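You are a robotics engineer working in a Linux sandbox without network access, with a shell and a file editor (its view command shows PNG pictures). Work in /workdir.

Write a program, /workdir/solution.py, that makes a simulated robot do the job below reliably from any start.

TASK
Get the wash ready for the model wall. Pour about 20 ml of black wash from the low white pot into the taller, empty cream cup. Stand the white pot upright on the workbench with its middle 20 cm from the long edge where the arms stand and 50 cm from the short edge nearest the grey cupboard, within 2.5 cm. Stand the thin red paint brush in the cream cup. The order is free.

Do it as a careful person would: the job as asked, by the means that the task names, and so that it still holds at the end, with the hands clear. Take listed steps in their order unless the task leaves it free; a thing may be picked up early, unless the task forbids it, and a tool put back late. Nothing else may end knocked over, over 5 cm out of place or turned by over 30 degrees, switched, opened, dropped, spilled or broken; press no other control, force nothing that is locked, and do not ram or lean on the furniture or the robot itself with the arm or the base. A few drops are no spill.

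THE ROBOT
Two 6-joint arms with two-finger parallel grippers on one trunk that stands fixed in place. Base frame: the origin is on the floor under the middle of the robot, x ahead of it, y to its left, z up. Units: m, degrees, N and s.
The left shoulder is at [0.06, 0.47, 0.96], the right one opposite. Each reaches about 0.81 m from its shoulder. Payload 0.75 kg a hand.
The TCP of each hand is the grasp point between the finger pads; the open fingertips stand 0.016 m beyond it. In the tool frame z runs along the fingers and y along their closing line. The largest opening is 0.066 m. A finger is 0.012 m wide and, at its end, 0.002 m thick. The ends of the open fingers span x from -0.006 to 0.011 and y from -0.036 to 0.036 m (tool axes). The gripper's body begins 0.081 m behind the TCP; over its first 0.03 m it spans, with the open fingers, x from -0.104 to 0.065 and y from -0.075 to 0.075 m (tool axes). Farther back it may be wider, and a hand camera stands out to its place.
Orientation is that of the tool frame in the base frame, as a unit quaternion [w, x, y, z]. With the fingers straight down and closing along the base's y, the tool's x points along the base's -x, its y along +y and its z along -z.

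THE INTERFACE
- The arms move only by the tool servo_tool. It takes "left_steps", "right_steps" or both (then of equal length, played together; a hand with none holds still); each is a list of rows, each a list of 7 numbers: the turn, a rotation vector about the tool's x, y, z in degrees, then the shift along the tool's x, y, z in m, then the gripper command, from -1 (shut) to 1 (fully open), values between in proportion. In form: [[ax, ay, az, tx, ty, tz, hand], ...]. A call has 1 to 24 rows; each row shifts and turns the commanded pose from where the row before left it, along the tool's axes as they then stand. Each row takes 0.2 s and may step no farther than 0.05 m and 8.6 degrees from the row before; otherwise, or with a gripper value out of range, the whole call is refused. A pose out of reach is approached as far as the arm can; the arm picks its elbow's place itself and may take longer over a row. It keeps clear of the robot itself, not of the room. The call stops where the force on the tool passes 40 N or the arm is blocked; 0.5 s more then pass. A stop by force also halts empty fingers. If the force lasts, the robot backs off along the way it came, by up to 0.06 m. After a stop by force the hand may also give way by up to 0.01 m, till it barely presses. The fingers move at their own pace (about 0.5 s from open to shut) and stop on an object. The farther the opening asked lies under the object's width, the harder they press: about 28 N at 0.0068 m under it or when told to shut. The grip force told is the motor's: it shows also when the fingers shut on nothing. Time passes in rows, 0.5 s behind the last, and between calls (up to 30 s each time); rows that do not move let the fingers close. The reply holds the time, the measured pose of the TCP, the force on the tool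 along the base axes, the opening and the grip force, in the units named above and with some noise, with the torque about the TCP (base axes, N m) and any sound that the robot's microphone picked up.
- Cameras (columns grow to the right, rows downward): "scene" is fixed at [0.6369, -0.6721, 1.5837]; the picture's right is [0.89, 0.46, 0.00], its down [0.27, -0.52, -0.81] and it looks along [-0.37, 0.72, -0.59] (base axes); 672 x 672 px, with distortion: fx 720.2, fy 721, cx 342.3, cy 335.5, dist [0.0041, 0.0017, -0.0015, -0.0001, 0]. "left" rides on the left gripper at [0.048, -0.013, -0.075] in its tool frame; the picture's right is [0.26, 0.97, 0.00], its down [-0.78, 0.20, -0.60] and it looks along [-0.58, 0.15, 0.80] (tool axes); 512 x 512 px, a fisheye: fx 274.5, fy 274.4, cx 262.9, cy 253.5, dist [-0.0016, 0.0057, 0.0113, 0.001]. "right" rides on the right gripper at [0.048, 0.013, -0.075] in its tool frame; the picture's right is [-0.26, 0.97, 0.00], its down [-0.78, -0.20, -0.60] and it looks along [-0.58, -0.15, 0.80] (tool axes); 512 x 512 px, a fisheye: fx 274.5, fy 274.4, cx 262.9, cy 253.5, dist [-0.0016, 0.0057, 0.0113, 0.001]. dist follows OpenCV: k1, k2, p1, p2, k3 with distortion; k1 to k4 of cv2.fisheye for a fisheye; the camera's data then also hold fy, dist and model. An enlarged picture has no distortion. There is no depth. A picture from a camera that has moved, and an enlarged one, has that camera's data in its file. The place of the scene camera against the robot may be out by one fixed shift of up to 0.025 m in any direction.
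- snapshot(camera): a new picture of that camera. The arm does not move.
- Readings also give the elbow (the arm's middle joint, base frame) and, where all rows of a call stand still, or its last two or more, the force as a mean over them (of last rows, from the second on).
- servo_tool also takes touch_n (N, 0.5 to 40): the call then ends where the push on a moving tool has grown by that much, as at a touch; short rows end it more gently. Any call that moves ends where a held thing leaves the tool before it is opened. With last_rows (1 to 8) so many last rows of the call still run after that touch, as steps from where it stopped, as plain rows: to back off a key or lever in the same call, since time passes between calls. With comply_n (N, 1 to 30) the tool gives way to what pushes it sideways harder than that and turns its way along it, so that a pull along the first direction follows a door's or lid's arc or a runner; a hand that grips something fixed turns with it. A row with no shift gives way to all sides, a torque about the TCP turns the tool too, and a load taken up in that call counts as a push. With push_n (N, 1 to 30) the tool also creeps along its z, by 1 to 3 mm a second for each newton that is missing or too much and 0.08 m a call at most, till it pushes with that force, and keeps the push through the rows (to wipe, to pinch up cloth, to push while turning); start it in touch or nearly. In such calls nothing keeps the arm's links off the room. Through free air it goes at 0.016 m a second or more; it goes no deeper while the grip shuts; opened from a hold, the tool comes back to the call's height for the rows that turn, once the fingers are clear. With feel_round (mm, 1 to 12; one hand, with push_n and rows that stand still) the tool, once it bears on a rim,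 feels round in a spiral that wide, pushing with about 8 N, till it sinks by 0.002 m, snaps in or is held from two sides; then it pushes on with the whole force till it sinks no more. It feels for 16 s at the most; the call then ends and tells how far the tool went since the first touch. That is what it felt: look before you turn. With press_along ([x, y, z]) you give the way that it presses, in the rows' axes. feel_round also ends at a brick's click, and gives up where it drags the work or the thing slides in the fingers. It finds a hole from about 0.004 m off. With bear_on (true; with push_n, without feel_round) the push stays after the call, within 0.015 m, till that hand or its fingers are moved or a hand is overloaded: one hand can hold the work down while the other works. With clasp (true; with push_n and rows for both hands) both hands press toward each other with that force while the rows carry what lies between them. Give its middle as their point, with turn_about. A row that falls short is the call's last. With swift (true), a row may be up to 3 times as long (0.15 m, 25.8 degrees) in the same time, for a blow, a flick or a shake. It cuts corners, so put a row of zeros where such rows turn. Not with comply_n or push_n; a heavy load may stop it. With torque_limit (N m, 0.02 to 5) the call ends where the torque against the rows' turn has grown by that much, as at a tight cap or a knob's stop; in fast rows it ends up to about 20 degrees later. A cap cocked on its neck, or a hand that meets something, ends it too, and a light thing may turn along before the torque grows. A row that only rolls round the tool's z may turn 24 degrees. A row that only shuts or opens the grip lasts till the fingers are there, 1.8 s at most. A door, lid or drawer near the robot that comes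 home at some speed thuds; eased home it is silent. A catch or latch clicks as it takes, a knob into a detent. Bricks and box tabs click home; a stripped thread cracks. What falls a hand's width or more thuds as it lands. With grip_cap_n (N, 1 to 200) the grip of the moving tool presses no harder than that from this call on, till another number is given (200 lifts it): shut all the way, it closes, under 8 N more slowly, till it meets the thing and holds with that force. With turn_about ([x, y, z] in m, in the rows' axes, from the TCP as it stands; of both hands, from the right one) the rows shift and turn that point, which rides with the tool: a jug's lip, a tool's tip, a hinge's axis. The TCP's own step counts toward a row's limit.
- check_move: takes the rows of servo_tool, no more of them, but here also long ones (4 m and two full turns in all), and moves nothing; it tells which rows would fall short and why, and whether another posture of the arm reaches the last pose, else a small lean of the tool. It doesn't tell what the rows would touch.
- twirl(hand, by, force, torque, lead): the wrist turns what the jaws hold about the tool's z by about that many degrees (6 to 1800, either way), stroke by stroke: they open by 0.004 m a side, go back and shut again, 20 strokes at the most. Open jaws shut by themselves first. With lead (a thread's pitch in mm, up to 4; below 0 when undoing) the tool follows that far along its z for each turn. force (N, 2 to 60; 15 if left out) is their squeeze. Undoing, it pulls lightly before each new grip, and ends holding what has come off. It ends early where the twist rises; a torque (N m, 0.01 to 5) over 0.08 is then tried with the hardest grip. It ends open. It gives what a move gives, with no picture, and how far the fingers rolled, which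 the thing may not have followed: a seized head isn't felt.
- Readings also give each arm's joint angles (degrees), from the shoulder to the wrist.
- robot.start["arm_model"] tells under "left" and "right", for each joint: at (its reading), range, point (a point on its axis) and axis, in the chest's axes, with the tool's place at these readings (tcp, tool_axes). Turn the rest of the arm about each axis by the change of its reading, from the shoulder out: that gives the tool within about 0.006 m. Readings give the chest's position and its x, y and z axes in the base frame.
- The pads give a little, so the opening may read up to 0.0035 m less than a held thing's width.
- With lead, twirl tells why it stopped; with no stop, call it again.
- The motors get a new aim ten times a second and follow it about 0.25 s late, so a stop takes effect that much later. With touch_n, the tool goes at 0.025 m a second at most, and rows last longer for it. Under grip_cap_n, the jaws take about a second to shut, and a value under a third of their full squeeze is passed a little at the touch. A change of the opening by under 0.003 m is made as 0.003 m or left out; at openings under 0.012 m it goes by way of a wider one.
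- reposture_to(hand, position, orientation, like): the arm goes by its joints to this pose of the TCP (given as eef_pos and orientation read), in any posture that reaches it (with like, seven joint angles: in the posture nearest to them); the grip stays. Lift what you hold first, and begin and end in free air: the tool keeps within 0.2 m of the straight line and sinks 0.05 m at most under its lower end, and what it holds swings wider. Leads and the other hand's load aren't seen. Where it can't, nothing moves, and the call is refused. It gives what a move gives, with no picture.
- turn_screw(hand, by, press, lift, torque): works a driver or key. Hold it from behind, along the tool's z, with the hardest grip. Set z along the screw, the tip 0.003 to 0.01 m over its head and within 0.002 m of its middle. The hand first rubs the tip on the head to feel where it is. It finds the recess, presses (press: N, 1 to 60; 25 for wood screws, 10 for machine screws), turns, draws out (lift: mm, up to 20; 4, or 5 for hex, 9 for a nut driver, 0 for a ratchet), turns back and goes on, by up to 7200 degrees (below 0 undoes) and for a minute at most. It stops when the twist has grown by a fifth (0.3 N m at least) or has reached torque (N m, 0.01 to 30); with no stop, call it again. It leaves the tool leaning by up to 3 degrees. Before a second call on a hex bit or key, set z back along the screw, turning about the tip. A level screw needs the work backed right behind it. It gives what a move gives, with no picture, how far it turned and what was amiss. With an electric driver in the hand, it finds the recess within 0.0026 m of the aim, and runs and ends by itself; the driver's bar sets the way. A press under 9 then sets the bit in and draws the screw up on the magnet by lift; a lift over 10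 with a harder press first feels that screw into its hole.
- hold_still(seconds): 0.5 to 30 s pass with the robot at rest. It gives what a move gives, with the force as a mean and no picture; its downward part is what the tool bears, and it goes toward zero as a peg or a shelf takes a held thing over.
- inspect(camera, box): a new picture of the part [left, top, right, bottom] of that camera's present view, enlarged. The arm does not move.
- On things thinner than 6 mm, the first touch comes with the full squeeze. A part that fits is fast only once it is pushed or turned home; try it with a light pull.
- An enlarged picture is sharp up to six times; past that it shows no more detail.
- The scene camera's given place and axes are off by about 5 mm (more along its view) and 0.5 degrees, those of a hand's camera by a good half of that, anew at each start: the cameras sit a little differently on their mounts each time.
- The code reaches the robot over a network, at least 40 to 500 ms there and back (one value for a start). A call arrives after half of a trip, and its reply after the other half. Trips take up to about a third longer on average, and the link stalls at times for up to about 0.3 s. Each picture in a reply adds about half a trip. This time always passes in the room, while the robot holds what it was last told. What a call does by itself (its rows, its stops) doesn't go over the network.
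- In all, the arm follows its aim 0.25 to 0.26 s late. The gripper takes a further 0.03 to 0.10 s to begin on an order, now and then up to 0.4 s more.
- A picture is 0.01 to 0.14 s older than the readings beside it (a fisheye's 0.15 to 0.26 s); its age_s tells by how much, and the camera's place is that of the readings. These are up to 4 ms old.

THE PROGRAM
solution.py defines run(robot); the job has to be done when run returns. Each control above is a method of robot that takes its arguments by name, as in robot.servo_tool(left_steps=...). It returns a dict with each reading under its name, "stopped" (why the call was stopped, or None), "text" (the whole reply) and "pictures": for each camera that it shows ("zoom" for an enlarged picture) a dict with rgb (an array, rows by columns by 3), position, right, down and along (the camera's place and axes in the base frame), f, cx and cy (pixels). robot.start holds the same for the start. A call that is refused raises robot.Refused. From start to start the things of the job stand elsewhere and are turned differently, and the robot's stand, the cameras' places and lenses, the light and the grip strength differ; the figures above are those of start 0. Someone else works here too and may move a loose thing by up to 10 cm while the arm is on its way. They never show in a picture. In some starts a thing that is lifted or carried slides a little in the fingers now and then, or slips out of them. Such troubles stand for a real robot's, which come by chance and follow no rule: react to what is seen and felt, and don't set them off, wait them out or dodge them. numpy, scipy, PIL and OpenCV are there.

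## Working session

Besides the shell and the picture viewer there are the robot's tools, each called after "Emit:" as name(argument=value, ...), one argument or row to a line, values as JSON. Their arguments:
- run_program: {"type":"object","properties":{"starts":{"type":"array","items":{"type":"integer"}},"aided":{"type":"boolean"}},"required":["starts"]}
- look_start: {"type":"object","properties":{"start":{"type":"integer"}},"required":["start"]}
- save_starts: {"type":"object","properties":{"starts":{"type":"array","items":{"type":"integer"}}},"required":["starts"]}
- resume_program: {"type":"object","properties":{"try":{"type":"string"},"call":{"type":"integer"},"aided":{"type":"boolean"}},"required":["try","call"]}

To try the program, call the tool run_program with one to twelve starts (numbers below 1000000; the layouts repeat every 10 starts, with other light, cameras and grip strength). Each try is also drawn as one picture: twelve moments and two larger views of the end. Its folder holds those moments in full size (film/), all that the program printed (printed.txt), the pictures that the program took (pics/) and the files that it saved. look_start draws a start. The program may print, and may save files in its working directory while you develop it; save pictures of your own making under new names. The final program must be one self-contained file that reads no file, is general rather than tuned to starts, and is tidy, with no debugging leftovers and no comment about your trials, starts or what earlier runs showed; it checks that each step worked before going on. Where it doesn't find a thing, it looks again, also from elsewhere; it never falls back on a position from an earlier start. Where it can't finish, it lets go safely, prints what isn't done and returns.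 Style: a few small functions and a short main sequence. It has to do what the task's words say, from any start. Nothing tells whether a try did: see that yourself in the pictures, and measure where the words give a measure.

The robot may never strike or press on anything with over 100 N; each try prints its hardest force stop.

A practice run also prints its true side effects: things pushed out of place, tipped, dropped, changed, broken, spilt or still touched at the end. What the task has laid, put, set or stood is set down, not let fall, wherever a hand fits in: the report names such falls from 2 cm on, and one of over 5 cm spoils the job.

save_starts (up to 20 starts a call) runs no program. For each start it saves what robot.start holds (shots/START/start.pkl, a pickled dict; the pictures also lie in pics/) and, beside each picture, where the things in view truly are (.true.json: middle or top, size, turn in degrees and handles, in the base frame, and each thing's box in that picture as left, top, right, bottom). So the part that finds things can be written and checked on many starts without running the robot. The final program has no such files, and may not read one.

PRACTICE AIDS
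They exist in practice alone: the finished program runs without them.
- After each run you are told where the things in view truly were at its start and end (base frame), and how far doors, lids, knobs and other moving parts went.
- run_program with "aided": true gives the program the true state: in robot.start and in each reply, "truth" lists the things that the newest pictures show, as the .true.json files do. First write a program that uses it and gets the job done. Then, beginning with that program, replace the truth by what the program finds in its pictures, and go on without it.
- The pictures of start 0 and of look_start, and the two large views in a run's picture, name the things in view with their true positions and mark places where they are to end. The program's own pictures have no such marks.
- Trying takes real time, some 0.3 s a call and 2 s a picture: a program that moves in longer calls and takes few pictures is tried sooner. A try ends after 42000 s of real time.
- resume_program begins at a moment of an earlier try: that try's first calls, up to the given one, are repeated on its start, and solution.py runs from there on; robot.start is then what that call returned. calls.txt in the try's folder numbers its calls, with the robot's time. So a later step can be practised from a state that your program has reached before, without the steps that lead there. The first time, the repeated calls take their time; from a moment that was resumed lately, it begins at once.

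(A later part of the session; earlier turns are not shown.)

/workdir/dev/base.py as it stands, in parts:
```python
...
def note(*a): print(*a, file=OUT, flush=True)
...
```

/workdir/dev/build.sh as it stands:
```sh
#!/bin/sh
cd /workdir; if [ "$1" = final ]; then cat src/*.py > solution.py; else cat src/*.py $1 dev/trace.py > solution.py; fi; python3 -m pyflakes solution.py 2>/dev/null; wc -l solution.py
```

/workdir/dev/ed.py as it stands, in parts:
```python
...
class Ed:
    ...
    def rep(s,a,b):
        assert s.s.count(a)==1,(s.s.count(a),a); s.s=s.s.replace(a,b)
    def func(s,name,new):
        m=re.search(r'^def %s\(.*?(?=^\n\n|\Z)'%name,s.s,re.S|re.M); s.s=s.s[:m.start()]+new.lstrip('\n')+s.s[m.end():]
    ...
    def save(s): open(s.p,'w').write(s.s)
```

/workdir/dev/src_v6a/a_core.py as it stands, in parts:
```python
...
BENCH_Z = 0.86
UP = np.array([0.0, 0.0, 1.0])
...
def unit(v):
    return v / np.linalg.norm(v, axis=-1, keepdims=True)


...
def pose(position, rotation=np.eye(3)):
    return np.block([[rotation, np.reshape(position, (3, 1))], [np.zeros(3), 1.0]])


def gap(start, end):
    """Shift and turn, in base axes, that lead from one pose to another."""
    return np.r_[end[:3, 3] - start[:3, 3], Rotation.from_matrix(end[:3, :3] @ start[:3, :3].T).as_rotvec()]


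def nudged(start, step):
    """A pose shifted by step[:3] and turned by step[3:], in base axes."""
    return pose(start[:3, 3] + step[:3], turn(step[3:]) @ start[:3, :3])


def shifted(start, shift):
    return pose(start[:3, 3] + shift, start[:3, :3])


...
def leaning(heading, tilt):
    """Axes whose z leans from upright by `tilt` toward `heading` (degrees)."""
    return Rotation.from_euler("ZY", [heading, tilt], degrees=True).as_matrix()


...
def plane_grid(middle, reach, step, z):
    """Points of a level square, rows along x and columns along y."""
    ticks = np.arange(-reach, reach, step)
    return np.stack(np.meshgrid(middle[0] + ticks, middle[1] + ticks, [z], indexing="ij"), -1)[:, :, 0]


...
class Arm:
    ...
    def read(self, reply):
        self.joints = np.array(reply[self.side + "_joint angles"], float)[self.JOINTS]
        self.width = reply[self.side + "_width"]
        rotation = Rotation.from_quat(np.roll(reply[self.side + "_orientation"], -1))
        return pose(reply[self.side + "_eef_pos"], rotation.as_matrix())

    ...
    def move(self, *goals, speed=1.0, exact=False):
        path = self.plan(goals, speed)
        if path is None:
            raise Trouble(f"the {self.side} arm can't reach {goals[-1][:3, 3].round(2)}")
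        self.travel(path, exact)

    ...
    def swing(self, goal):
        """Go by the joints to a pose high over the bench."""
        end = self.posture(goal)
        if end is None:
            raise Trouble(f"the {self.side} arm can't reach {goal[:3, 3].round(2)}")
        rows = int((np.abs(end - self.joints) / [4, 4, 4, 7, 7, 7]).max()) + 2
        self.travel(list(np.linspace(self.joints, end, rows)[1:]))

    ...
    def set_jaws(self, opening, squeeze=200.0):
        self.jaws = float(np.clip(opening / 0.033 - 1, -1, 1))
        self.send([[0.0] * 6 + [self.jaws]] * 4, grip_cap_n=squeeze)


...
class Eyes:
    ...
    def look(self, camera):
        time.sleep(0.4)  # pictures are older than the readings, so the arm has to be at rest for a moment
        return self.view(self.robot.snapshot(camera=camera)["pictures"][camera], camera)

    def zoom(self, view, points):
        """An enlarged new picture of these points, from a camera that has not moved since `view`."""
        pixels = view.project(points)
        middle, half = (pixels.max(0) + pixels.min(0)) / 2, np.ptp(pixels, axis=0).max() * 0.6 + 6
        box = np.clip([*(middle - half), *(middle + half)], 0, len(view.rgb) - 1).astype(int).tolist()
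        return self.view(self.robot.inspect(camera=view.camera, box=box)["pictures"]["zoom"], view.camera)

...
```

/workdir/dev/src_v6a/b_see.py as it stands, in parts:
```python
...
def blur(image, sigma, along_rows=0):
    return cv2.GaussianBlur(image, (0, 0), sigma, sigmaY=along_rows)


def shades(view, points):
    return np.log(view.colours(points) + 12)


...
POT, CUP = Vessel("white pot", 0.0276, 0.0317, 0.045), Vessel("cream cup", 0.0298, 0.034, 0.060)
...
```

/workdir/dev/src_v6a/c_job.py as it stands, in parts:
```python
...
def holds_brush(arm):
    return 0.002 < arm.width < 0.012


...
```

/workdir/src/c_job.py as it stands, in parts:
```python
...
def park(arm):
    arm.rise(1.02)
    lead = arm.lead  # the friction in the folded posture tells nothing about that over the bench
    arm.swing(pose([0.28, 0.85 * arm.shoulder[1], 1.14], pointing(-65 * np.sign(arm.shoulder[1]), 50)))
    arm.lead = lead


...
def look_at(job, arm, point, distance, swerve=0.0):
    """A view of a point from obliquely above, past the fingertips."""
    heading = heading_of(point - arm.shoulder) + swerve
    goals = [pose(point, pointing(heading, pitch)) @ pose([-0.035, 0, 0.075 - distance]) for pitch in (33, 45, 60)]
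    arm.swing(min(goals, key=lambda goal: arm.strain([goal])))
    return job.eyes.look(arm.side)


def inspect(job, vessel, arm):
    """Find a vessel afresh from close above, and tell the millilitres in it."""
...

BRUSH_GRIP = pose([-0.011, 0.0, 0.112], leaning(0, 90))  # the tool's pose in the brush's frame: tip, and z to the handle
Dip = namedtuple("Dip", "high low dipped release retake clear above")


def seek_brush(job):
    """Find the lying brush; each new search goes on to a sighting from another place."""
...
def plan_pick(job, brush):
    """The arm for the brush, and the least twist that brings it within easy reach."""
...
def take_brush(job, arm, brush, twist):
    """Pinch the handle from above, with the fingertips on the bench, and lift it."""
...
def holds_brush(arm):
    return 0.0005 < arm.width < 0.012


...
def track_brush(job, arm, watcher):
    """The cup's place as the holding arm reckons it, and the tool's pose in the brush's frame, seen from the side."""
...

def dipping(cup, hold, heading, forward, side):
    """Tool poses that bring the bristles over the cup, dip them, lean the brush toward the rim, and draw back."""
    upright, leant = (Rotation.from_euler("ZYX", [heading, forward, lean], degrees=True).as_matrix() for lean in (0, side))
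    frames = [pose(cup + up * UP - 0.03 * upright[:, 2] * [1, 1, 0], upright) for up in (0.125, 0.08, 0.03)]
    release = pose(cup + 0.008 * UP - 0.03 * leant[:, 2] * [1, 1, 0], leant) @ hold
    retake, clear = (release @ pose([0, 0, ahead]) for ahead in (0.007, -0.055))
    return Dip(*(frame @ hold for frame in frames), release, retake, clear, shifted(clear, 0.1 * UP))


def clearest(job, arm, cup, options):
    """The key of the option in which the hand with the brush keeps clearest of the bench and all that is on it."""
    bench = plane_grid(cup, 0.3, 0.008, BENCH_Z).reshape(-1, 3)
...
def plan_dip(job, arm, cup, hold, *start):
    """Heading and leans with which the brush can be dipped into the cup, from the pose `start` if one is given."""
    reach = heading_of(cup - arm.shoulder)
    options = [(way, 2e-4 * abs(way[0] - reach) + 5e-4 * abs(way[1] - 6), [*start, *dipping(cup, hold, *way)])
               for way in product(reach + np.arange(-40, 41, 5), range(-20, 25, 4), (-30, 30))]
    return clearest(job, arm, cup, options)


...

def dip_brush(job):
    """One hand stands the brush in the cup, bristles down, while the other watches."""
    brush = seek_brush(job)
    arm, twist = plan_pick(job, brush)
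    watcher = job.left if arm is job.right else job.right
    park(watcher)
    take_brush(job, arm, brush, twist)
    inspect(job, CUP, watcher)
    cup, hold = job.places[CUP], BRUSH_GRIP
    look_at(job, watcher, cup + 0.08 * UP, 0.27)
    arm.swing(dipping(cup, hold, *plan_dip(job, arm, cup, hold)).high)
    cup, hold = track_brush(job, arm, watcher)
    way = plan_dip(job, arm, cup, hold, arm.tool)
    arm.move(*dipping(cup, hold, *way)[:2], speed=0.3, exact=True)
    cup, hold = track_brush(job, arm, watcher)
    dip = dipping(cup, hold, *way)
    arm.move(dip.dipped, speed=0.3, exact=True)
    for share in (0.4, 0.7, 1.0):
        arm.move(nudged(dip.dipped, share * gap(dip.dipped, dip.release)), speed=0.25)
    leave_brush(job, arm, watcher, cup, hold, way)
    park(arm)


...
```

View /workdir/dev/v.png

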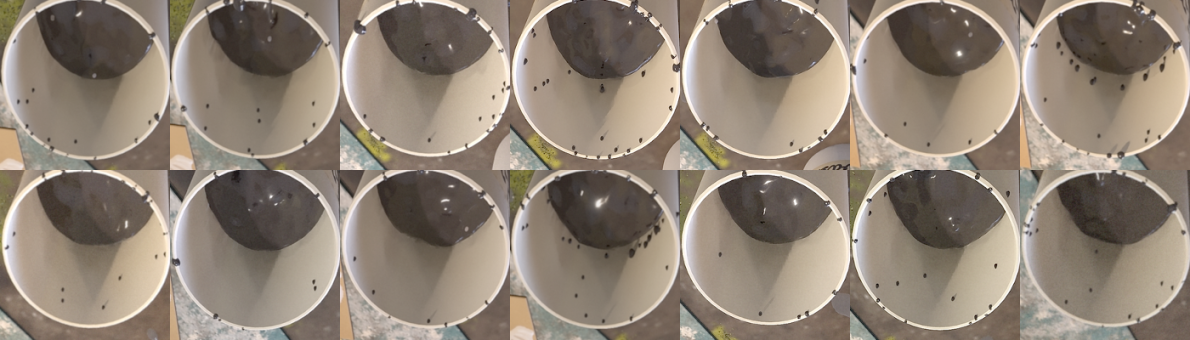

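```bash
cd /workdir; cp -r src dev/src_v6b; cp dev/src_v5/c_job.py src/c_job.py; cat > /tmp/e.py <<'EOF'
exec(open('/workdir/dev/ed.py').read()); e=Ed('c_job.py')
e.rep('''BRUSH_GRIP = pose([-0.011, 0.0, 0.112], leaning(0, 90))  # the tool's pose in the brush's frame: tip, and z to the handle
''','''BRUSH_GRIP = pose([-0.011, 0.0, 0.112], leaning(0, 90))  # the tool's pose in the brush's frame: tip, and z to the handle
Dip = namedtuple("Dip", "high low dipped on_rim release clear above")
''')
e.rep("return 0.002 < arm.width < 0.012","return 0.0005 < arm.width < 0.012")
e.func('dipping','''
def dipping(cup, hold, heading, forward, side):
    """Tool poses that bring the bristles over the cup, dip them, lean the brush on the rim, let it go and draw back."""
    upright, leant = (Rotation.from_euler("ZYX", [heading, forward, lean], degrees=True).as_matrix() for lean in (0, side))
    frames = [pose(cup + up * UP - 0.03 * upright[:, 2] * [1, 1, 0], upright) for up in (0.125, 0.08, 0.03)]
    lean = leant[:, 2] * [1, 1, 0]
    on_rim = pose(cup + CUP.height * UP + (CUP.rim + 0.008) * unit(lean) - 0.05 * leant[:, 2], leant) @ hold
    release = pose(cup + 0.008 * UP - 0.03 * lean, leant) @ hold
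    clear = release @ pose([0, 0, -0.055])
    return Dip(*(frame @ hold for frame in frames), on_rim, release, clear, shifted(clear, 0.1 * UP))
''')
e.func('dip_brush','''
def wash_ripples(job, view):
    """Whether the wash in the cup looks different from one picture to the next."""
    cup = job.places[CUP]
    grid = plane_grid(cup, 0.028, 0.0004, BENCH_Z + CUP.height)
    first, second = (blur(shades(job.eyes.zoom(view, cup + CUP.mouth), grid).mean(-1), 1.2) for _ in range(2))
    change = (second - first)[np.linalg.norm((grid - cup)[..., :2], axis=-1) < 0.028]
    return np.mean(np.abs(change - np.median(change)) > 0.15) > 0.01


def settle_wash(job, arm, watcher, dip):
    pass


def dip_brush(job):
    """One hand stands the brush in the cup, bristles down, while the other watches."""
    brush = seek_brush(job)
    arm, twist = plan_pick(job, brush)
    watcher = job.left if arm is job.right else job.right
    park(watcher)
    take_brush(job, arm, brush, twist)
    inspect(job, CUP, watcher)
    cup, hold = job.places[CUP], BRUSH_GRIP
    look_at(job, watcher, cup + 0.08 * UP, 0.27)
    arm.swing(dipping(cup, hold, *plan_dip(job, arm, cup, hold)).high)
    cup, hold = track_brush(job, arm, watcher)
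    way = plan_dip(job, arm, cup, hold, arm.tool)
    arm.move(*dipping(cup, hold, *way)[:2], speed=0.3, exact=True)
    dip = dipping(*track_brush(job, arm, watcher), *way)
    arm.move(dip.dipped, speed=0.3, exact=True)
    for share in (0.4, 0.7, 1.0):
        arm.move(nudged(dip.dipped, share * gap(dip.dipped, dip.release)), speed=0.25)
    settle_wash(job, arm, watcher, dip)
    arm.set_jaws(0.014)
    arm.set_jaws(0.05)
    arm.move(dip.clear, dip.above, speed=0.3)
    park(arm)
''')
e.save()
EOF
python3 /tmp/e.py
cat > dev/exp5.py <<'EOF'


# ---- experiment: how far the cup has to be tipped for the wash to settle (aided, for measuring)
def _T(job):
    T = job.robot.log[-1][2]["truth"]; T = {t["name"]: t for t in (T if isinstance(T, list) else T["things"])}
    return T.get("red paint brush"), T.get("mixing cup")
def _state(job):
    b, c = _T(job)
    if not c: return "?"
    return "t%s c%d,%d,%d" % (c.get("tilt"), round(c["centre"][0] * 1000), round(c["centre"][1] * 1000), c["yaw"])
def _ripple(job, view):
    cup = job.places[CUP]
    grid = plane_grid(cup, 0.028, 0.0004, BENCH_Z + 0.06); mask = np.linalg.norm((grid - cup)[..., :2], axis=-1) < 0.028
    a, b = (blur(shades(job.eyes.zoom(view, cup + CUP.mouth), grid).mean(-1), 1.2) for _ in range(2))
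    d = (b - a)[mask]
    return int((np.abs(d - np.median(d)) > 0.15).sum())
def settle_wash(job, arm, watcher, dip):
    view = job.eyes.look(watcher.side)
    def measure(name, wait=2.0):
        job.robot.hold_still(seconds=wait)
        r = _ripple(job, view); note("EXP", name, r, _state(job)); return r
    measure("start", 0.5)
    for again in range(2):
        for share in (0.62, 0.72, 0.82, 0.92, 1.0)[2 * again:]:
            arm.move(nudged(dip.release, share * gap(dip.release, dip.on_rim)), speed=0.1)
            if measure(share, 3) < 60: break
        else:
            measure("long", 8)
        arm.move(dip.release, speed=0.06)
        if measure("back") < 120: break
    arm.set_jaws(0.014); arm.set_jaws(0.05)
    measure("released")
def stand_pot(job):
    pass
EOF
dev/build.sh dev/exp5.py
```

```text
1184 solution.py
```

Emit:
run_program(
  starts=[100,101,102,103,105,107,108,109],
  aided=true,
)

```text
start 100: the program ran to its end; ended at 407 s after 223 calls; force stops 0; side effects: none; picture: runs/036_start100/film.png
truly, at the start (base frame, m): wash pot middle [0.532, 0.222, 0.883], turned 133.0 degrees; mixing cup middle [0.386, 0.222, 0.89], turned -102.0 degrees; workbench top [0.75, -0.09, 0.86], turned 90.0 degrees; red paint brush middle [0.359, -0.132, 0.867], turned 91.0 degrees; lid middle [0.4, 0.35, 0.953], turned 65.0 degrees; lid middle [0.408, 0.408, 0.953], turned 77.0 degrees; black paint bottle middle [0.4, 0.35, 0.909], turned 65.0 degrees; lid middle [0.4, 0.466, 0.953], turned 89.0 degrees; white paint bottle middle [0.408, 0.408, 0.909], turned 77.0 degrees; grey paint bottle middle [0.4, 0.466, 0.909], turned 89.0 degrees; lid middle [0.408, 0.524, 0.953], turned 101.0 degrees; dryer speed switch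 middle [0.487, -0.376, 0.91], slid to 0.0 (shut 0.0, open 0.02); small model wall middle [0.52, 0.38, 0.889], turned -84.0 degrees; dryer heat switch middle [0.481, -0.324, 0.902], slid to 0.01 (shut 0.0, open 0.02); umber paint bottle middle [0.408, 0.524, 0.909], turned 101.0 degrees; hair dryer middle [0.537, -0.369, 0.9], turned 6.0 degrees
truly, at the end (base frame, m): wash pot middle [0.55, 0.247, 0.883], turned 127.0 degrees; mixing cup middle [0.4, 0.22, 0.89], turned -101.0 degrees; workbench top [0.75, -0.09, 0.86], turned 90.0 degrees; red paint brush middle [0.431, 0.205, 0.931], turned 162.0 degrees; lid middle [0.408, 0.408, 0.953], turned 77.0 degrees; lid middle [0.4, 0.35, 0.953], turned 65.0 degrees; lid middle [0.4, 0.466, 0.953], turned 89.0 degrees; lid middle [0.408, 0.524, 0.953], turned 101.0 degrees; white paint bottle middle [0.408, 0.408, 0.909], turned 77.0 degrees; black paint bottle middle [0.4, 0.35, 0.909], turned 65.0 degrees; grey paint bottle middle [0.4, 0.466, 0.909], turned 89.0 degrees; lid middle [0.4, 0.582, 0.953], turned 113.0 degrees; umber paint bottle middle [0.408, 0.524, 0.909], turned 101.0 degrees; dryer speed switch middle [0.487, -0.376, 0.91], slid to 0.0 (shut 0.0, open 0.02); ochre paint bottle middle [0.4, 0.582, 0.909], turned 113.0 degrees; dryer heat switch middle [0.481, -0.324, 0.902], slid to 0.01 (shut 0.0, open 0.02)
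truly, parts that move: dryer speed switch slides from 0 (shut) to 20 (open) mm: 0 at the start, 0 to 0 on the way, 0 at the end; dryer heat switch slides from 0 (shut) to 20 (open) mm: 10 at the start, 10 to 10 on the way, 10 at the end; water spray bottle trigger turns from 0 (shut) to 20 (open) degrees: -0 at the start, -0 to -0 on the way, -0 at the end
cup 0.0; pot 37.2; cup 21.4; pot 17.2; By their levels, the pot has given 20 ml and the cup holds 21 ml.
cup 20.4;

start 101: the program ran to its end; ended at 467 s after 234 calls; force stops 0; side effects: none; picture: runs/036_start101/film.png
truly, at the start (base frame, m): wash pot middle [0.632, 0.251, 0.883], turned -136.0 degrees; mixing cup middle [0.411, 0.202, 0.89], turned 54.0 degrees; workbench top [0.75, -0.09, 0.86], turned 90.0 degrees; red paint brush middle [0.359, -0.132, 0.867], turned 91.0 degrees; lid middle [0.4, 0.35, 0.953], turned 65.0 degrees; lid middle [0.408, 0.408, 0.953], turned 77.0 degrees; black paint bottle middle [0.4, 0.35, 0.909], turned 65.0 degrees; lid middle [0.4, 0.466, 0.953], turned 89.0 degrees; white paint bottle middle [0.408, 0.408, 0.909], turned 77.0 degrees; grey paint bottle middle [0.4, 0.466, 0.909], turned 89.0 degrees; dryer speed switch middle [0.487, -0.376, 0.91], slid to 0.0 (shut 0.0, open 0.02); lid middle [0.408, 0.524, 0.953], turned 101.0 degrees; small model wall middle [0.52, 0.38, 0.889], turned -84.0 degrees; long palette middle [0.443, 0.084, 0.864], turned 90.0 degrees; dryer heat switch middle [0.481, -0.324, 0.902], slid to 0.01 (shut 0.0, open 0.02); hair dryer middle [0.537, -0.369, 0.9], turned 6.0 degrees
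truly, at the end (base frame, m): wash pot middle [0.553, 0.248, 0.883], turned -130.0 degrees; mixing cup middle [0.405, 0.209, 0.89], turned 59.0 degrees; workbench top [0.75, -0.09, 0.86], turned 90.0 degrees; red paint brush middle [0.385, 0.237, 0.931], turned -52.0 degrees; lid middle [0.408, 0.408, 0.953], turned 77.0 degrees; lid middle [0.4, 0.35, 0.953], turned 65.0 degrees; lid middle [0.4, 0.466, 0.953], turned 89.0 degrees; lid middle [0.408, 0.524, 0.953], turned 101.0 degrees; white paint bottle middle [0.408, 0.408, 0.909], turned 77.0 degrees; black paint bottle middle [0.4, 0.35, 0.909], turned 65.0 degrees; grey paint bottle middle [0.4, 0.466, 0.909], turned 89.0 degrees; lid middle [0.4, 0.582, 0.953], turned 113.0 degrees; umber paint bottle middle [0.408, 0.524, 0.909], turned 101.0 degrees; dryer speed switch middle [0.487, -0.376, 0.91], slid to 0.0 (shut 0.0, open 0.02); dryer heat switch middle [0.481, -0.324, 0.902], slid to 0.01 (shut 0.0, open 0.02); ochre paint bottle middle [0.4, 0.582, 0.909], turned 113.0 degrees
truly, parts that move: dryer speed switch slides from 0 (shut) to 20 (open) mm: 0 at the start, 0 to 0 on the way, 0 at the end; dryer heat switch slides from 0 (shut) to 20 (open) mm: 10 at the start, 10 to 10 on the way, 10 at the end; water spray bottle trigger turns from 0 (shut) to 20 (open) degrees: -0 at the start, -0 to -0 on the way, -0 at the end
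cup 0.0; pot 42.4; cup 19.1; pot 23.7; By their levels, the pot has given 19 ml and the cup holds 19 ml.
cup 17.8;

start 102: the program ran to its end; ended at 428 s after 225 calls; force stops 0; side effects: none; picture: runs/036_start102/film.png
truly, at the start (base frame, m): wash pot middle [0.645, 0.276, 0.883], turned 95.0 degrees; mixing cup middle [0.448, 0.172, 0.89], turned -75.0 degrees; workbench top [0.75, -0.09, 0.86], turned 90.0 degrees; red paint brush middle [0.359, -0.132, 0.867], turned 91.0 degrees; lid middle [0.4, 0.35, 0.953], turned 65.0 degrees; lid middle [0.408, 0.408, 0.953], turned 77.0 degrees; black paint bottle middle [0.4, 0.35, 0.909], turned 65.0 degrees; lid middle [0.4, 0.466, 0.953], turned 89.0 degrees; white paint bottle middle [0.408, 0.408, 0.909], turned 77.0 degrees; grey paint bottle middle [0.4, 0.466, 0.909], turned 89.0 degrees; lid middle [0.408, 0.524, 0.953], turned 101.0 degrees; dryer speed switch middle [0.487, -0.376, 0.91], slid to 0.0 (shut 0.0, open 0.02); small model wall middle [0.52, 0.38, 0.889], turned -84.0 degrees; dryer heat switch middle [0.481, -0.324, 0.902], slid to 0.01 (shut 0.0, open 0.02); umber paint bottle middle [0.408, 0.524, 0.909], turned 101.0 degrees; hair dryer middle [0.537, -0.369, 0.9], turned 6.0 degrees
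truly, at the end (base frame, m): wash pot middle [0.551, 0.238, 0.883], turned 88.0 degrees; mixing cup middle [0.442, 0.177, 0.89], turned -76.0 degrees; workbench top [0.75, -0.09, 0.86], turned 90.0 degrees; red paint brush middle [0.416, 0.199, 0.931], turned -34.0 degrees; lid middle [0.408, 0.408, 0.953], turned 77.0 degrees; lid middle [0.4, 0.35, 0.953], turned 65.0 degrees; lid middle [0.4, 0.466, 0.953], turned 89.0 degrees; lid middle [0.408, 0.524, 0.953], turned 101.0 degrees; white paint bottle middle [0.408, 0.408, 0.909], turned 77.0 degrees; black paint bottle middle [0.4, 0.35, 0.909], turned 65.0 degrees; grey paint bottle middle [0.4, 0.466, 0.909], turned 89.0 degrees; lid middle [0.4, 0.582, 0.953], turned 113.0 degrees; umber paint bottle middle [0.408, 0.524, 0.909], turned 101.0 degrees; dryer speed switch middle [0.487, -0.376, 0.91], slid to 0.0 (shut 0.0, open 0.02); ochre paint bottle middle [0.4, 0.582, 0.909], turned 113.0 degrees; dryer heat switch middle [0.481, -0.324, 0.902], slid to 0.01 (shut 0.0, open 0.02)
truly, parts that move: dryer speed switch slides from 0 (shut) to 20 (open) mm: 0 at the start, 0 to 0 on the way, 0 at the end; dryer heat switch slides from 0 (shut) to 20 (open) mm: 10 at the start, 10 to 10 on the way, 10 at the end; water spray bottle trigger turns from 0 (shut) to 20 (open) degrees: -0 at the start, -0 to -0 on the way, -0 at the end
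cup 0.0; pot 40.8; cup 20.4; pot 20.4; By their levels, the pot has given 20 ml and the cup holds 20 ml.
cup 18.3;

start 103: the program ran to its end; ended at 444 s after 231 calls; force stops 0; side effects: none; picture: runs/036_start103/film.png
truly, at the start (base frame, m): wash pot middle [0.693, 0.221, 0.883], turned -21.0 degrees; mixing cup middle [0.342, 0.175, 0.89], turned -173.0 degrees; workbench top [0.7, -0.14, 0.86], turned 90.0 degrees; red paint brush middle [0.309, -0.182, 0.867], turned 91.0 degrees; lid middle [0.35, 0.3, 0.953], turned 65.0 degrees; lid middle [0.358, 0.358, 0.953], turned 77.0 degrees; black paint bottle middle [0.35, 0.3, 0.909], turned 65.0 degrees; lid middle [0.35, 0.416, 0.953], turned 89.0 degrees; white paint bottle middle [0.358, 0.358, 0.909], turned 77.0 degrees; dryer speed switch middle [0.437, -0.426, 0.91], slid to 0.0 (shut 0.0, open 0.02); foam offcut middle [0.33, 0.082, 0.861], turned 140.0 degrees; dryer heat switch middle [0.431, -0.374, 0.902], slid to 0.01 (shut 0.0, open 0.02); hair dryer middle [0.487, -0.419, 0.9], turned 6.0 degrees; grey paint bottle middle [0.35, 0.416, 0.909], turned 89.0 degrees; lid middle [0.358, 0.474, 0.953], turned 101.0 degrees; small model wall middle [0.47, 0.33, 0.889], turned -84.0 degrees
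truly, at the end (base frame, m): wash pot middle [0.508, 0.204, 0.883], turned -40.0 degrees; mixing cup middle [0.335, 0.184, 0.89], turned -175.0 degrees; workbench top [0.7, -0.14, 0.86], turned 90.0 degrees; red paint brush middle [0.317, 0.213, 0.931], turned -53.0 degrees; lid middle [0.35, 0.416, 0.953], turned 89.0 degrees; lid middle [0.358, 0.358, 0.953], turned 77.0 degrees; lid middle [0.358, 0.474, 0.953], turned 101.0 degrees; lid middle [0.35, 0.3, 0.953], turned 65.0 degrees; lid middle [0.35, 0.532, 0.953], turned 113.0 degrees; grey paint bottle middle [0.35, 0.416, 0.909], turned 89.0 degrees; white paint bottle middle [0.358, 0.358, 0.909], turned 77.0 degrees; umber paint bottle middle [0.358, 0.474, 0.909], turned 101.0 degrees; black paint bottle middle [0.35, 0.3, 0.909], turned 65.0 degrees; dryer speed switch middle [0.437, -0.426, 0.91], slid to 0.0 (shut 0.0, open 0.02); ochre paint bottle middle [0.35, 0.532, 0.909], turned 113.0 degrees; dryer heat switch middle [0.431, -0.374, 0.902], slid to 0.01 (shut 0.0, open 0.02)
truly, parts that move: dryer speed switch slides from 0 (shut) to 20 (open) mm: 0 at the start, 0 to 0 on the way, 0 at the end; dryer heat switch slides from 0 (shut) to 20 (open) mm: 10 at the start, 10 to 10 on the way, 10 at the end; water spray bottle trigger turns from 0 (shut) to 20 (open) degrees: -0 at the start, -0 to -0 on the way, -0 at the end
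cup 0.0; pot 43.9; cup 20.3; pot 23.7; By their levels, the pot has given 20 ml and the cup holds 20 ml.
cup 15.7;

start 105: the program ran to its end; ended at 451 s after 230 calls; force stops 0; side effects: none; picture: runs/036_start105/film.png
truly, at the start (base frame, m): wash pot middle [0.493, 0.172, 0.883], turned 98.0 degrees; mixing cup middle [0.352, 0.097, 0.89], turned -19.0 degrees; workbench top [0.7, -0.19, 0.86], turned 90.0 degrees; red paint brush middle [0.309, -0.232, 0.867], turned 91.0 degrees; lid middle [0.35, 0.25, 0.953], turned 65.0 degrees; lid middle [0.358, 0.308, 0.953], turned 77.0 degrees; black paint bottle middle [0.35, 0.25, 0.909], turned 65.0 degrees; model wall middle [0.406, -0.15, 0.895], turned 137.0 degrees; long palette middle [0.393, -0.016, 0.864], turned 90.0 degrees; foam offcut middle [0.33, 0.032, 0.861], turned 140.0 degrees; white paint bottle middle [0.358, 0.308, 0.909], turned 77.0 degrees; lid middle [0.35, 0.366, 0.953], turned 89.0 degrees; square palette middle [0.448, -0.088, 0.864], turned 90.0 degrees; cracked wall end middle [0.453, -0.194, 0.88], turned 137.0 degrees; grey paint bottle middle [0.35, 0.366, 0.909], turned 89.0 degrees; rinse tin middle [0.528, -0.035, 0.901], turned 90.0 degrees
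truly, at the end (base frame, m): wash pot middle [0.502, 0.15, 0.883], turned 86.0 degrees; mixing cup middle [0.346, 0.107, 0.89], turned -18.0 degrees; workbench top [0.7, -0.19, 0.86], turned 90.0 degrees; red paint brush middle [0.326, 0.134, 0.931], turned -53.0 degrees; lid middle [0.35, 0.366, 0.953], turned 89.0 degrees; lid middle [0.358, 0.424, 0.953], turned 101.0 degrees; lid middle [0.358, 0.308, 0.953], turned 77.0 degrees; lid middle [0.35, 0.25, 0.953], turned 65.0 degrees; grey paint bottle middle [0.35, 0.366, 0.909], turned 89.0 degrees; umber paint bottle middle [0.358, 0.424, 0.909], turned 101.0 degrees; ochre paint bottle middle [0.35, 0.482, 0.909], turned 113.0 degrees; white paint bottle middle [0.358, 0.308, 0.909], turned 77.0 degrees; dryer heat switch middle [0.431, -0.424, 0.902], slid to 0.01 (shut 0.0, open 0.02); dryer speed switch middle [0.437, -0.476, 0.91], slid to 0.0 (shut 0.0, open 0.02); black paint bottle middle [0.35, 0.25, 0.909], turned 65.0 degrees; hair dryer middle [0.487, -0.469, 0.9], turned 6.0 degrees
truly, parts that move: dryer heat switch slides from 0 (shut) to 20 (open) mm: 10 at the start, 10 to 10 on the way, 10 at the end; dryer speed switch slides from 0 (shut) to 20 (open) mm: 0 at the start, 0 to 0 on the way, 0 at the end; water spray bottle trigger turns from 0 (shut) to 20 (open) degrees: -0 at the start, -0 to -0 on the way, -0 at the end
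cup 0.0; pot 37.0; cup 20.7; pot 17.8; By their levels, the pot has given 19 ml and the cup holds 21 ml.
cup 17.7;

start 107: the program ran to its end; ended at 459 s after 233 calls; force stops 0; side effects: none; picture: runs/036_start107/film.png
truly, at the start (base frame, m): wash pot middle [0.665, 0.197, 0.883], turned 14.0 degrees; mixing cup middle [0.384, 0.125, 0.89], turned 167.0 degrees; workbench top [0.7, -0.14, 0.86], turned 90.0 degrees; red paint brush middle [0.309, -0.182, 0.867], turned 91.0 degrees; lid middle [0.35, 0.3, 0.953], turned 65.0 degrees; lid middle [0.358, 0.358, 0.953], turned 77.0 degrees; black paint bottle middle [0.35, 0.3, 0.909], turned 65.0 degrees; model wall middle [0.406, -0.1, 0.895], turned 137.0 degrees; lid middle [0.35, 0.416, 0.953], turned 89.0 degrees; white paint bottle middle [0.358, 0.358, 0.909], turned 77.0 degrees; long palette middle [0.393, 0.034, 0.864], turned 90.0 degrees; square palette middle [0.448, -0.038, 0.864], turned 90.0 degrees; cracked wall end middle [0.453, -0.145, 0.88], turned 137.0 degrees; grey paint bottle middle [0.35, 0.416, 0.909], turned 89.0 degrees; small model wall middle [0.47, 0.33, 0.889], turned -84.0 degrees; lid middle [0.358, 0.474, 0.953], turned 101.0 degrees
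truly, at the end (base frame, m): wash pot middle [0.501, 0.197, 0.883], turned -13.0 degrees; mixing cup middle [0.38, 0.133, 0.89], turned 173.0 degrees; workbench top [0.7, -0.14, 0.86], turned 90.0 degrees; red paint brush middle [0.361, 0.161, 0.93], turned -56.0 degrees; lid middle [0.35, 0.416, 0.953], turned 89.0 degrees; lid middle [0.358, 0.358, 0.953], turned 77.0 degrees; lid middle [0.358, 0.474, 0.953], turned 101.0 degrees; lid middle [0.35, 0.3, 0.953], turned 65.0 degrees; lid middle [0.35, 0.532, 0.953], turned 113.0 degrees; grey paint bottle middle [0.35, 0.416, 0.909], turned 89.0 degrees; white paint bottle middle [0.358, 0.358, 0.909], turned 77.0 degrees; umber paint bottle middle [0.358, 0.474, 0.909], turned 101.0 degrees; black paint bottle middle [0.35, 0.3, 0.909], turned 65.0 degrees; ochre paint bottle middle [0.35, 0.532, 0.909], turned 113.0 degrees; dryer speed switch middle [0.437, -0.426, 0.91], slid to 0.0 (shut 0.0, open 0.02); dryer heat switch middle [0.431, -0.374, 0.902], slid to 0.01 (shut 0.0, open 0.02)
truly, parts that move: dryer heat switch slides from 0 (shut) to 20 (open) mm: 10 at the start, 10 to 10 on the way, 10 at the end; dryer speed switch slides from 0 (shut) to 20 (open) mm: 0 at the start, 0 to 0 on the way, 0 at the end; water spray bottle trigger turns from 0 (shut) to 20 (open) degrees: -0 at the start, -0 to -0 on the way, -0 at the end
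cup 0.0; pot 39.3; cup 18.4; pot 19.1; By their levels, the pot has given 20 ml and the cup holds 18 ml.
cup 18.7;

start 108: the program ran to its end; ended at 559 s after 287 calls; force stops 0; side effects: none; picture: runs/036_start108/film.png
truly, at the start (base frame, m): wash pot middle [0.622, 0.187, 0.883], turned -21.0 degrees; mixing cup middle [0.412, 0.217, 0.89], turned 106.0 degrees; workbench top [0.75, -0.14, 0.86], turned 90.0 degrees; red paint brush middle [0.359, -0.182, 0.867], turned 91.0 degrees; lid middle [0.4, 0.3, 0.953], turned 65.0 degrees; lid middle [0.408, 0.358, 0.953], turned 77.0 degrees; lid middle [0.4, 0.416, 0.953], turned 89.0 degrees; black paint bottle middle [0.4, 0.3, 0.909], turned 65.0 degrees; white paint bottle middle [0.408, 0.358, 0.909], turned 77.0 degrees; lid middle [0.408, 0.474, 0.953], turned 101.0 degrees; grey paint bottle middle [0.4, 0.416, 0.909], turned 89.0 degrees; dryer speed switch middle [0.487, -0.426, 0.91], slid to 0.0 (shut 0.0, open 0.02); umber paint bottle middle [0.408, 0.474, 0.909], turned 101.0 degrees; lid middle [0.4, 0.532, 0.953], turned 113.0 degrees; dryer heat switch middle [0.481, -0.374, 0.902], slid to 0.01 (shut 0.0, open 0.02); small model wall middle [0.52, 0.33, 0.889], turned -84.0 degrees
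truly, at the end (base frame, m): wash pot middle [0.549, 0.199, 0.883], turned 16.0 degrees; mixing cup middle [0.421, 0.215, 0.89], turned 106.0 degrees; workbench top [0.75, -0.14, 0.86], turned 90.0 degrees; red paint brush middle [0.441, 0.187, 0.932], turned 138.0 degrees; lid middle [0.4, 0.416, 0.953], turned 89.0 degrees; lid middle [0.408, 0.358, 0.953], turned 77.0 degrees; lid middle [0.408, 0.474, 0.953], turned 101.0 degrees; lid middle [0.4, 0.3, 0.953], turned 65.0 degrees; lid middle [0.4, 0.532, 0.953], turned 113.0 degrees; grey paint bottle middle [0.4, 0.416, 0.909], turned 89.0 degrees; white paint bottle middle [0.408, 0.358, 0.909], turned 77.0 degrees; umber paint bottle middle [0.408, 0.474, 0.909], turned 101.0 degrees; black paint bottle middle [0.4, 0.3, 0.909], turned 65.0 degrees; ochre paint bottle middle [0.4, 0.532, 0.909], turned 113.0 degrees; dryer speed switch middle [0.487, -0.426, 0.91], slid to 0.0 (shut 0.0, open 0.02); dryer heat switch middle [0.481, -0.374, 0.902], slid to 0.01 (shut 0.0, open 0.02)
truly, parts that move: dryer speed switch slides from 0 (shut) to 20 (open) mm: 0 at the start, 0 to 0 on the way, 0 at the end; dryer heat switch slides from 0 (shut) to 20 (open) mm: 10 at the start, 10 to 10 on the way, 10 at the end; water spray bottle trigger turns from 0 (shut) to 20 (open) degrees: -0 at the start, -0 to -0 on the way, -0 at the end
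cup 0.0; pot 41.7; cup 20.9; pot 21.3; By their levels, the pot has given 20 ml and the cup holds 21 ml.
cup 20.6; stand_brush: the right arm can't bring the brush to the cup
cup 21.5;

start 109: the program ran to its end; ended at 386 s after 215 calls; force stops 0; side effects: none; picture: runs/036_start109/film.png
truly, at the start (base frame, m): wash pot middle [0.633, 0.138, 0.883], turned -40.0 degrees; mixing cup middle [0.399, 0.13, 0.89], turned -34.0 degrees; workbench top [0.75, -0.19, 0.86], turned 90.0 degrees; red paint brush middle [0.359, -0.232, 0.867], turned 91.0 degrees; lid middle [0.4, 0.25, 0.953], turned 65.0 degrees; lid middle [0.408, 0.308, 0.953], turned 77.0 degrees; black paint bottle middle [0.4, 0.25, 0.909], turned 65.0 degrees; lid middle [0.4, 0.366, 0.953], turned 89.0 degrees; white paint bottle middle [0.408, 0.308, 0.909], turned 77.0 degrees; model wall middle [0.456, -0.15, 0.895], turned 137.0 degrees; grey paint bottle middle [0.4, 0.366, 0.909], turned 89.0 degrees; lid middle [0.408, 0.424, 0.953], turned 101.0 degrees; long palette middle [0.443, -0.016, 0.864], turned 90.0 degrees; small model wall middle [0.52, 0.28, 0.889], turned -84.0 degrees; square palette middle [0.498, -0.088, 0.864], turned 90.0 degrees; umber paint bottle middle [0.408, 0.424, 0.909], turned 101.0 degrees
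truly, at the end (base frame, m): wash pot middle [0.552, 0.151, 0.883], turned -43.0 degrees; mixing cup middle [0.392, 0.14, 0.89], turned -28.0 degrees; workbench top [0.75, -0.19, 0.86], turned 90.0 degrees; red paint brush middle [0.377, 0.171, 0.931], turned -60.0 degrees; lid middle [0.4, 0.366, 0.953], turned 89.0 degrees; lid middle [0.408, 0.424, 0.953], turned 101.0 degrees; lid middle [0.4, 0.482, 0.953], turned 113.0 degrees; lid middle [0.408, 0.308, 0.953], turned 77.0 degrees; lid middle [0.4, 0.25, 0.953], turned 65.0 degrees; grey paint bottle middle [0.4, 0.366, 0.909], turned 89.0 degrees; umber paint bottle middle [0.408, 0.424, 0.909], turned 101.0 degrees; ochre paint bottle middle [0.4, 0.482, 0.909], turned 113.0 degrees; white paint bottle middle [0.408, 0.308, 0.909], turned 77.0 degrees; black paint bottle middle [0.4, 0.25, 0.909], turned 65.0 degrees; dryer heat switch middle [0.481, -0.424, 0.902], slid to 0.01 (shut 0.0, open 0.02); dryer speed switch middle [0.487, -0.476, 0.91], slid to 0.0 (shut 0.0, open 0.02)
truly, parts that move: dryer heat switch slides from 0 (shut) to 20 (open) mm: 10 at the start, 10 to 10 on the way, 10 at the end; dryer speed switch slides from 0 (shut) to 20 (open) mm: 0 at the start, 0 to 0 on the way, 0 at the end; water spray bottle trigger turns from 0 (shut) to 20 (open) degrees: -0 at the start, -0 to -0 on the way, -0 at the end
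cup 0.0; pot 45.6; cup 19.4; pot 25.0; By their levels, the pot has given 21 ml and the cup holds 19 ml.
cup 21.5;
```

```bash
cd /workdir; for s in 100 101 102 103 105 107 108 109; do echo "== $s"; grep "^EXP" runs/036_start$s/notes.txt | cut -c5- | tr '\n' ';'; echo; done; cat dev/exp5.py
```

```text
== 100
start 1012 t0 c386,222,-102;0.62 1600 t0 c398,219,-101;0.72 1791 t0 c398,219,-101;0.82 1404 t0 c399,219,-101;0.92 1943 t0 c403,218,-101;1.0 1751 t0 c404,217,-101;long 1236 t0 c405,217,-101;back 1488 t0 c392,221,-100;0.82 1079 t0 c402,219,-100;0.92 1177 t0 c405,219,-101;1.0 1774 t0 c405,219,-101;long 1234 t0 c405,219,-101;back 1337 t0 c400,220,-101;released 1075 t0 c400,220,-101;
== 101
start 610 t0 c411,202,54;0.62 330 t0 c408,206,56;0.72 201 t0 c407,207,57;0.82 295 t0 c405,209,58;0.92 161 t0 c404,210,58;1.0 539 t0 c403,211,58;long 466 t0 c403,211,58;back 519 t0 c412,204,58;0.82 500 t0 c404,210,61;0.92 139 t0 c402,212,61;1.0 389 t0 c402,212,60;long 202 t0 c402,212,60;back 72 t0 c405,209,59;released 589 t0 c405,209,59;
== 102
start 1623 t0 c448,172,-75;0.62 925 t0 c448,172,-75;0.72 782 t0 c448,172,-75;0.82 1205 t0 c445,174,-75;0.92 674 t0 c442,176,-75;1.0 987 t0 c442,176,-75;long 1165 t0 c442,176,-75;back 1170 t0 c442,176,-76;0.82 1063 t0 c443,176,-75;0.92 705 t0 c443,176,-75;1.0 325 t0 c442,176,-75;long 829 t0 c442,176,-75;back 716 t0 c442,176,-75;released 464 t0 c442,177,-76;
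== 103
start 481 t0 c342,175,-173;0.62 541 t0 c340,178,-173;0.72 1030 t0 c338,180,-174;0.82 368 t0 c336,182,-174;0.92 455 t0 c334,184,-174;1.0 301 t0 c333,185,-175;long 316 t0 c333,185,-175;back 473 t0 c335,184,-173;0.82 575 t0 c335,184,-173;0.92 314 t0 c335,185,-174;1.0 229 t0 c333,187,-174;long 206 t0 c333,187,-174;back 322 t0 c336,183,-174;released 562 t0 c335,184,-175;
== 105
start 910 t0 c352,97,-19;0.62 888 t0 c349,102,-18;0.72 606 t0 c348,103,-17;0.82 340 t0 c347,105,-18;0.92 448 t0 c345,107,-17;1.0 250 t0 c344,109,-18;long 252 t0 c344,109,-18;back 485 t0 c346,106,-18;0.82 493 t0 c346,106,-18;0.92 260 t0 c346,106,-18;1.0 390 t0 c344,109,-18;long 140 t0 c344,109,-18;back 662 t0 c347,106,-18;released 312 t0 c346,107,-18;
== 107
start 614 t0 c384,125,167;0.62 479 t0 c381,130,167;0.72 219 t0 c379,132,168;0.82 495 t0 c378,134,169;0.92 377 t0 c378,135,170;1.0 415 t0 c376,137,170;long 65 t0 c376,137,170;back 159 t0 c379,133,171;0.82 419 t0 c378,135,170;0.92 329 t0 c376,137,171;1.0 300 t0 c375,139,171;long 74 t0 c375,139,171;back 326 t0 c380,133,173;released 502 t0 c380,133,173;
== 108
start 1373 t0 c412,217,106;0.62 1928 t0 c413,217,106;0.72 2532 t0 c416,216,106;0.82 2289 t0 c419,215,105;0.92 1905 t0 c422,215,105;1.0 1355 t0 c424,214,106;long 1724 t0 c424,214,106;back 1551 t0 c421,215,106;0.82 1552 t0 c421,215,106;0.92 1955 t0 c421,215,106;1.0 1514 t0 c424,214,106;long 1790 t0 c424,214,106;back 1754 t0 c421,215,106;released 1492 t0 c421,215,106;
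== 109
start 826 t0 c399,130,-35;0.62 154 t0 c394,137,-33;0.72 253 t0 c394,137,-33;0.82 150 t0 c393,139,-32;0.92 127 t0 c391,142,-30;1.0 289 t0 c390,144,-28;long 252 t0 c390,144,-28;back 87 t0 c393,139,-28;released 207 t0 c392,140,-28;


# ---- experiment: how far the cup has to be tipped for the wash to settle (aided, for measuring)
def _T(job):
    T = job.robot.log[-1][2]["truth"]; T = {t["name"]: t for t in (T if isinstance(T, list) else T["things"])}
    return T.get("red paint brush"), T.get("mixing cup")
def _state(job):
    b, c = _T(job)
    if not c: return "?"
    return "t%s c%d,%d,%d" % (c.get("tilt"), round(c["centre"][0] * 1000), round(c["centre"][1] * 1000), c["yaw"])
def _ripple(job, view):
    cup = job.places[CUP]
    grid = plane_grid(cup, 0.028, 0.0004, BENCH_Z + 0.06); mask = np.linalg.norm((grid - cup)[..., :2], axis=-1) < 0.028
    a, b = (blur(shades(job.eyes.zoom(view, cup + CUP.mouth), grid).mean(-1), 1.2) for _ in range(2))
    d = (b - a)[mask]
    return int((np.abs(d - np.median(d)) > 0.15).sum())
def settle_wash(job, arm, watcher, dip):
    view = job.eyes.look(watcher.side)
    def measure(name, wait=2.0):
        job.robot.hold_still(seconds=wait)
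        r = _ripple(job, view); note("EXP", name, r, _state(job)); return r
    measure("start", 0.5)
    for again in range(2):
        for share in (0.62, 0.72, 0.82, 0.92, 1.0)[2 * again:]:
            arm.move(nudged(dip.release, share * gap(dip.release, dip.on_rim)), speed=0.1)
            if measure(share, 3) < 60: break
        else:
            measure("long", 8)
        arm.move(dip.release, speed=0.06)
        if measure("back") < 120: break
    arm.set_jaws(0.014); arm.set_jaws(0.05)
    measure("released")
def stand_pot(job):
    pass
```

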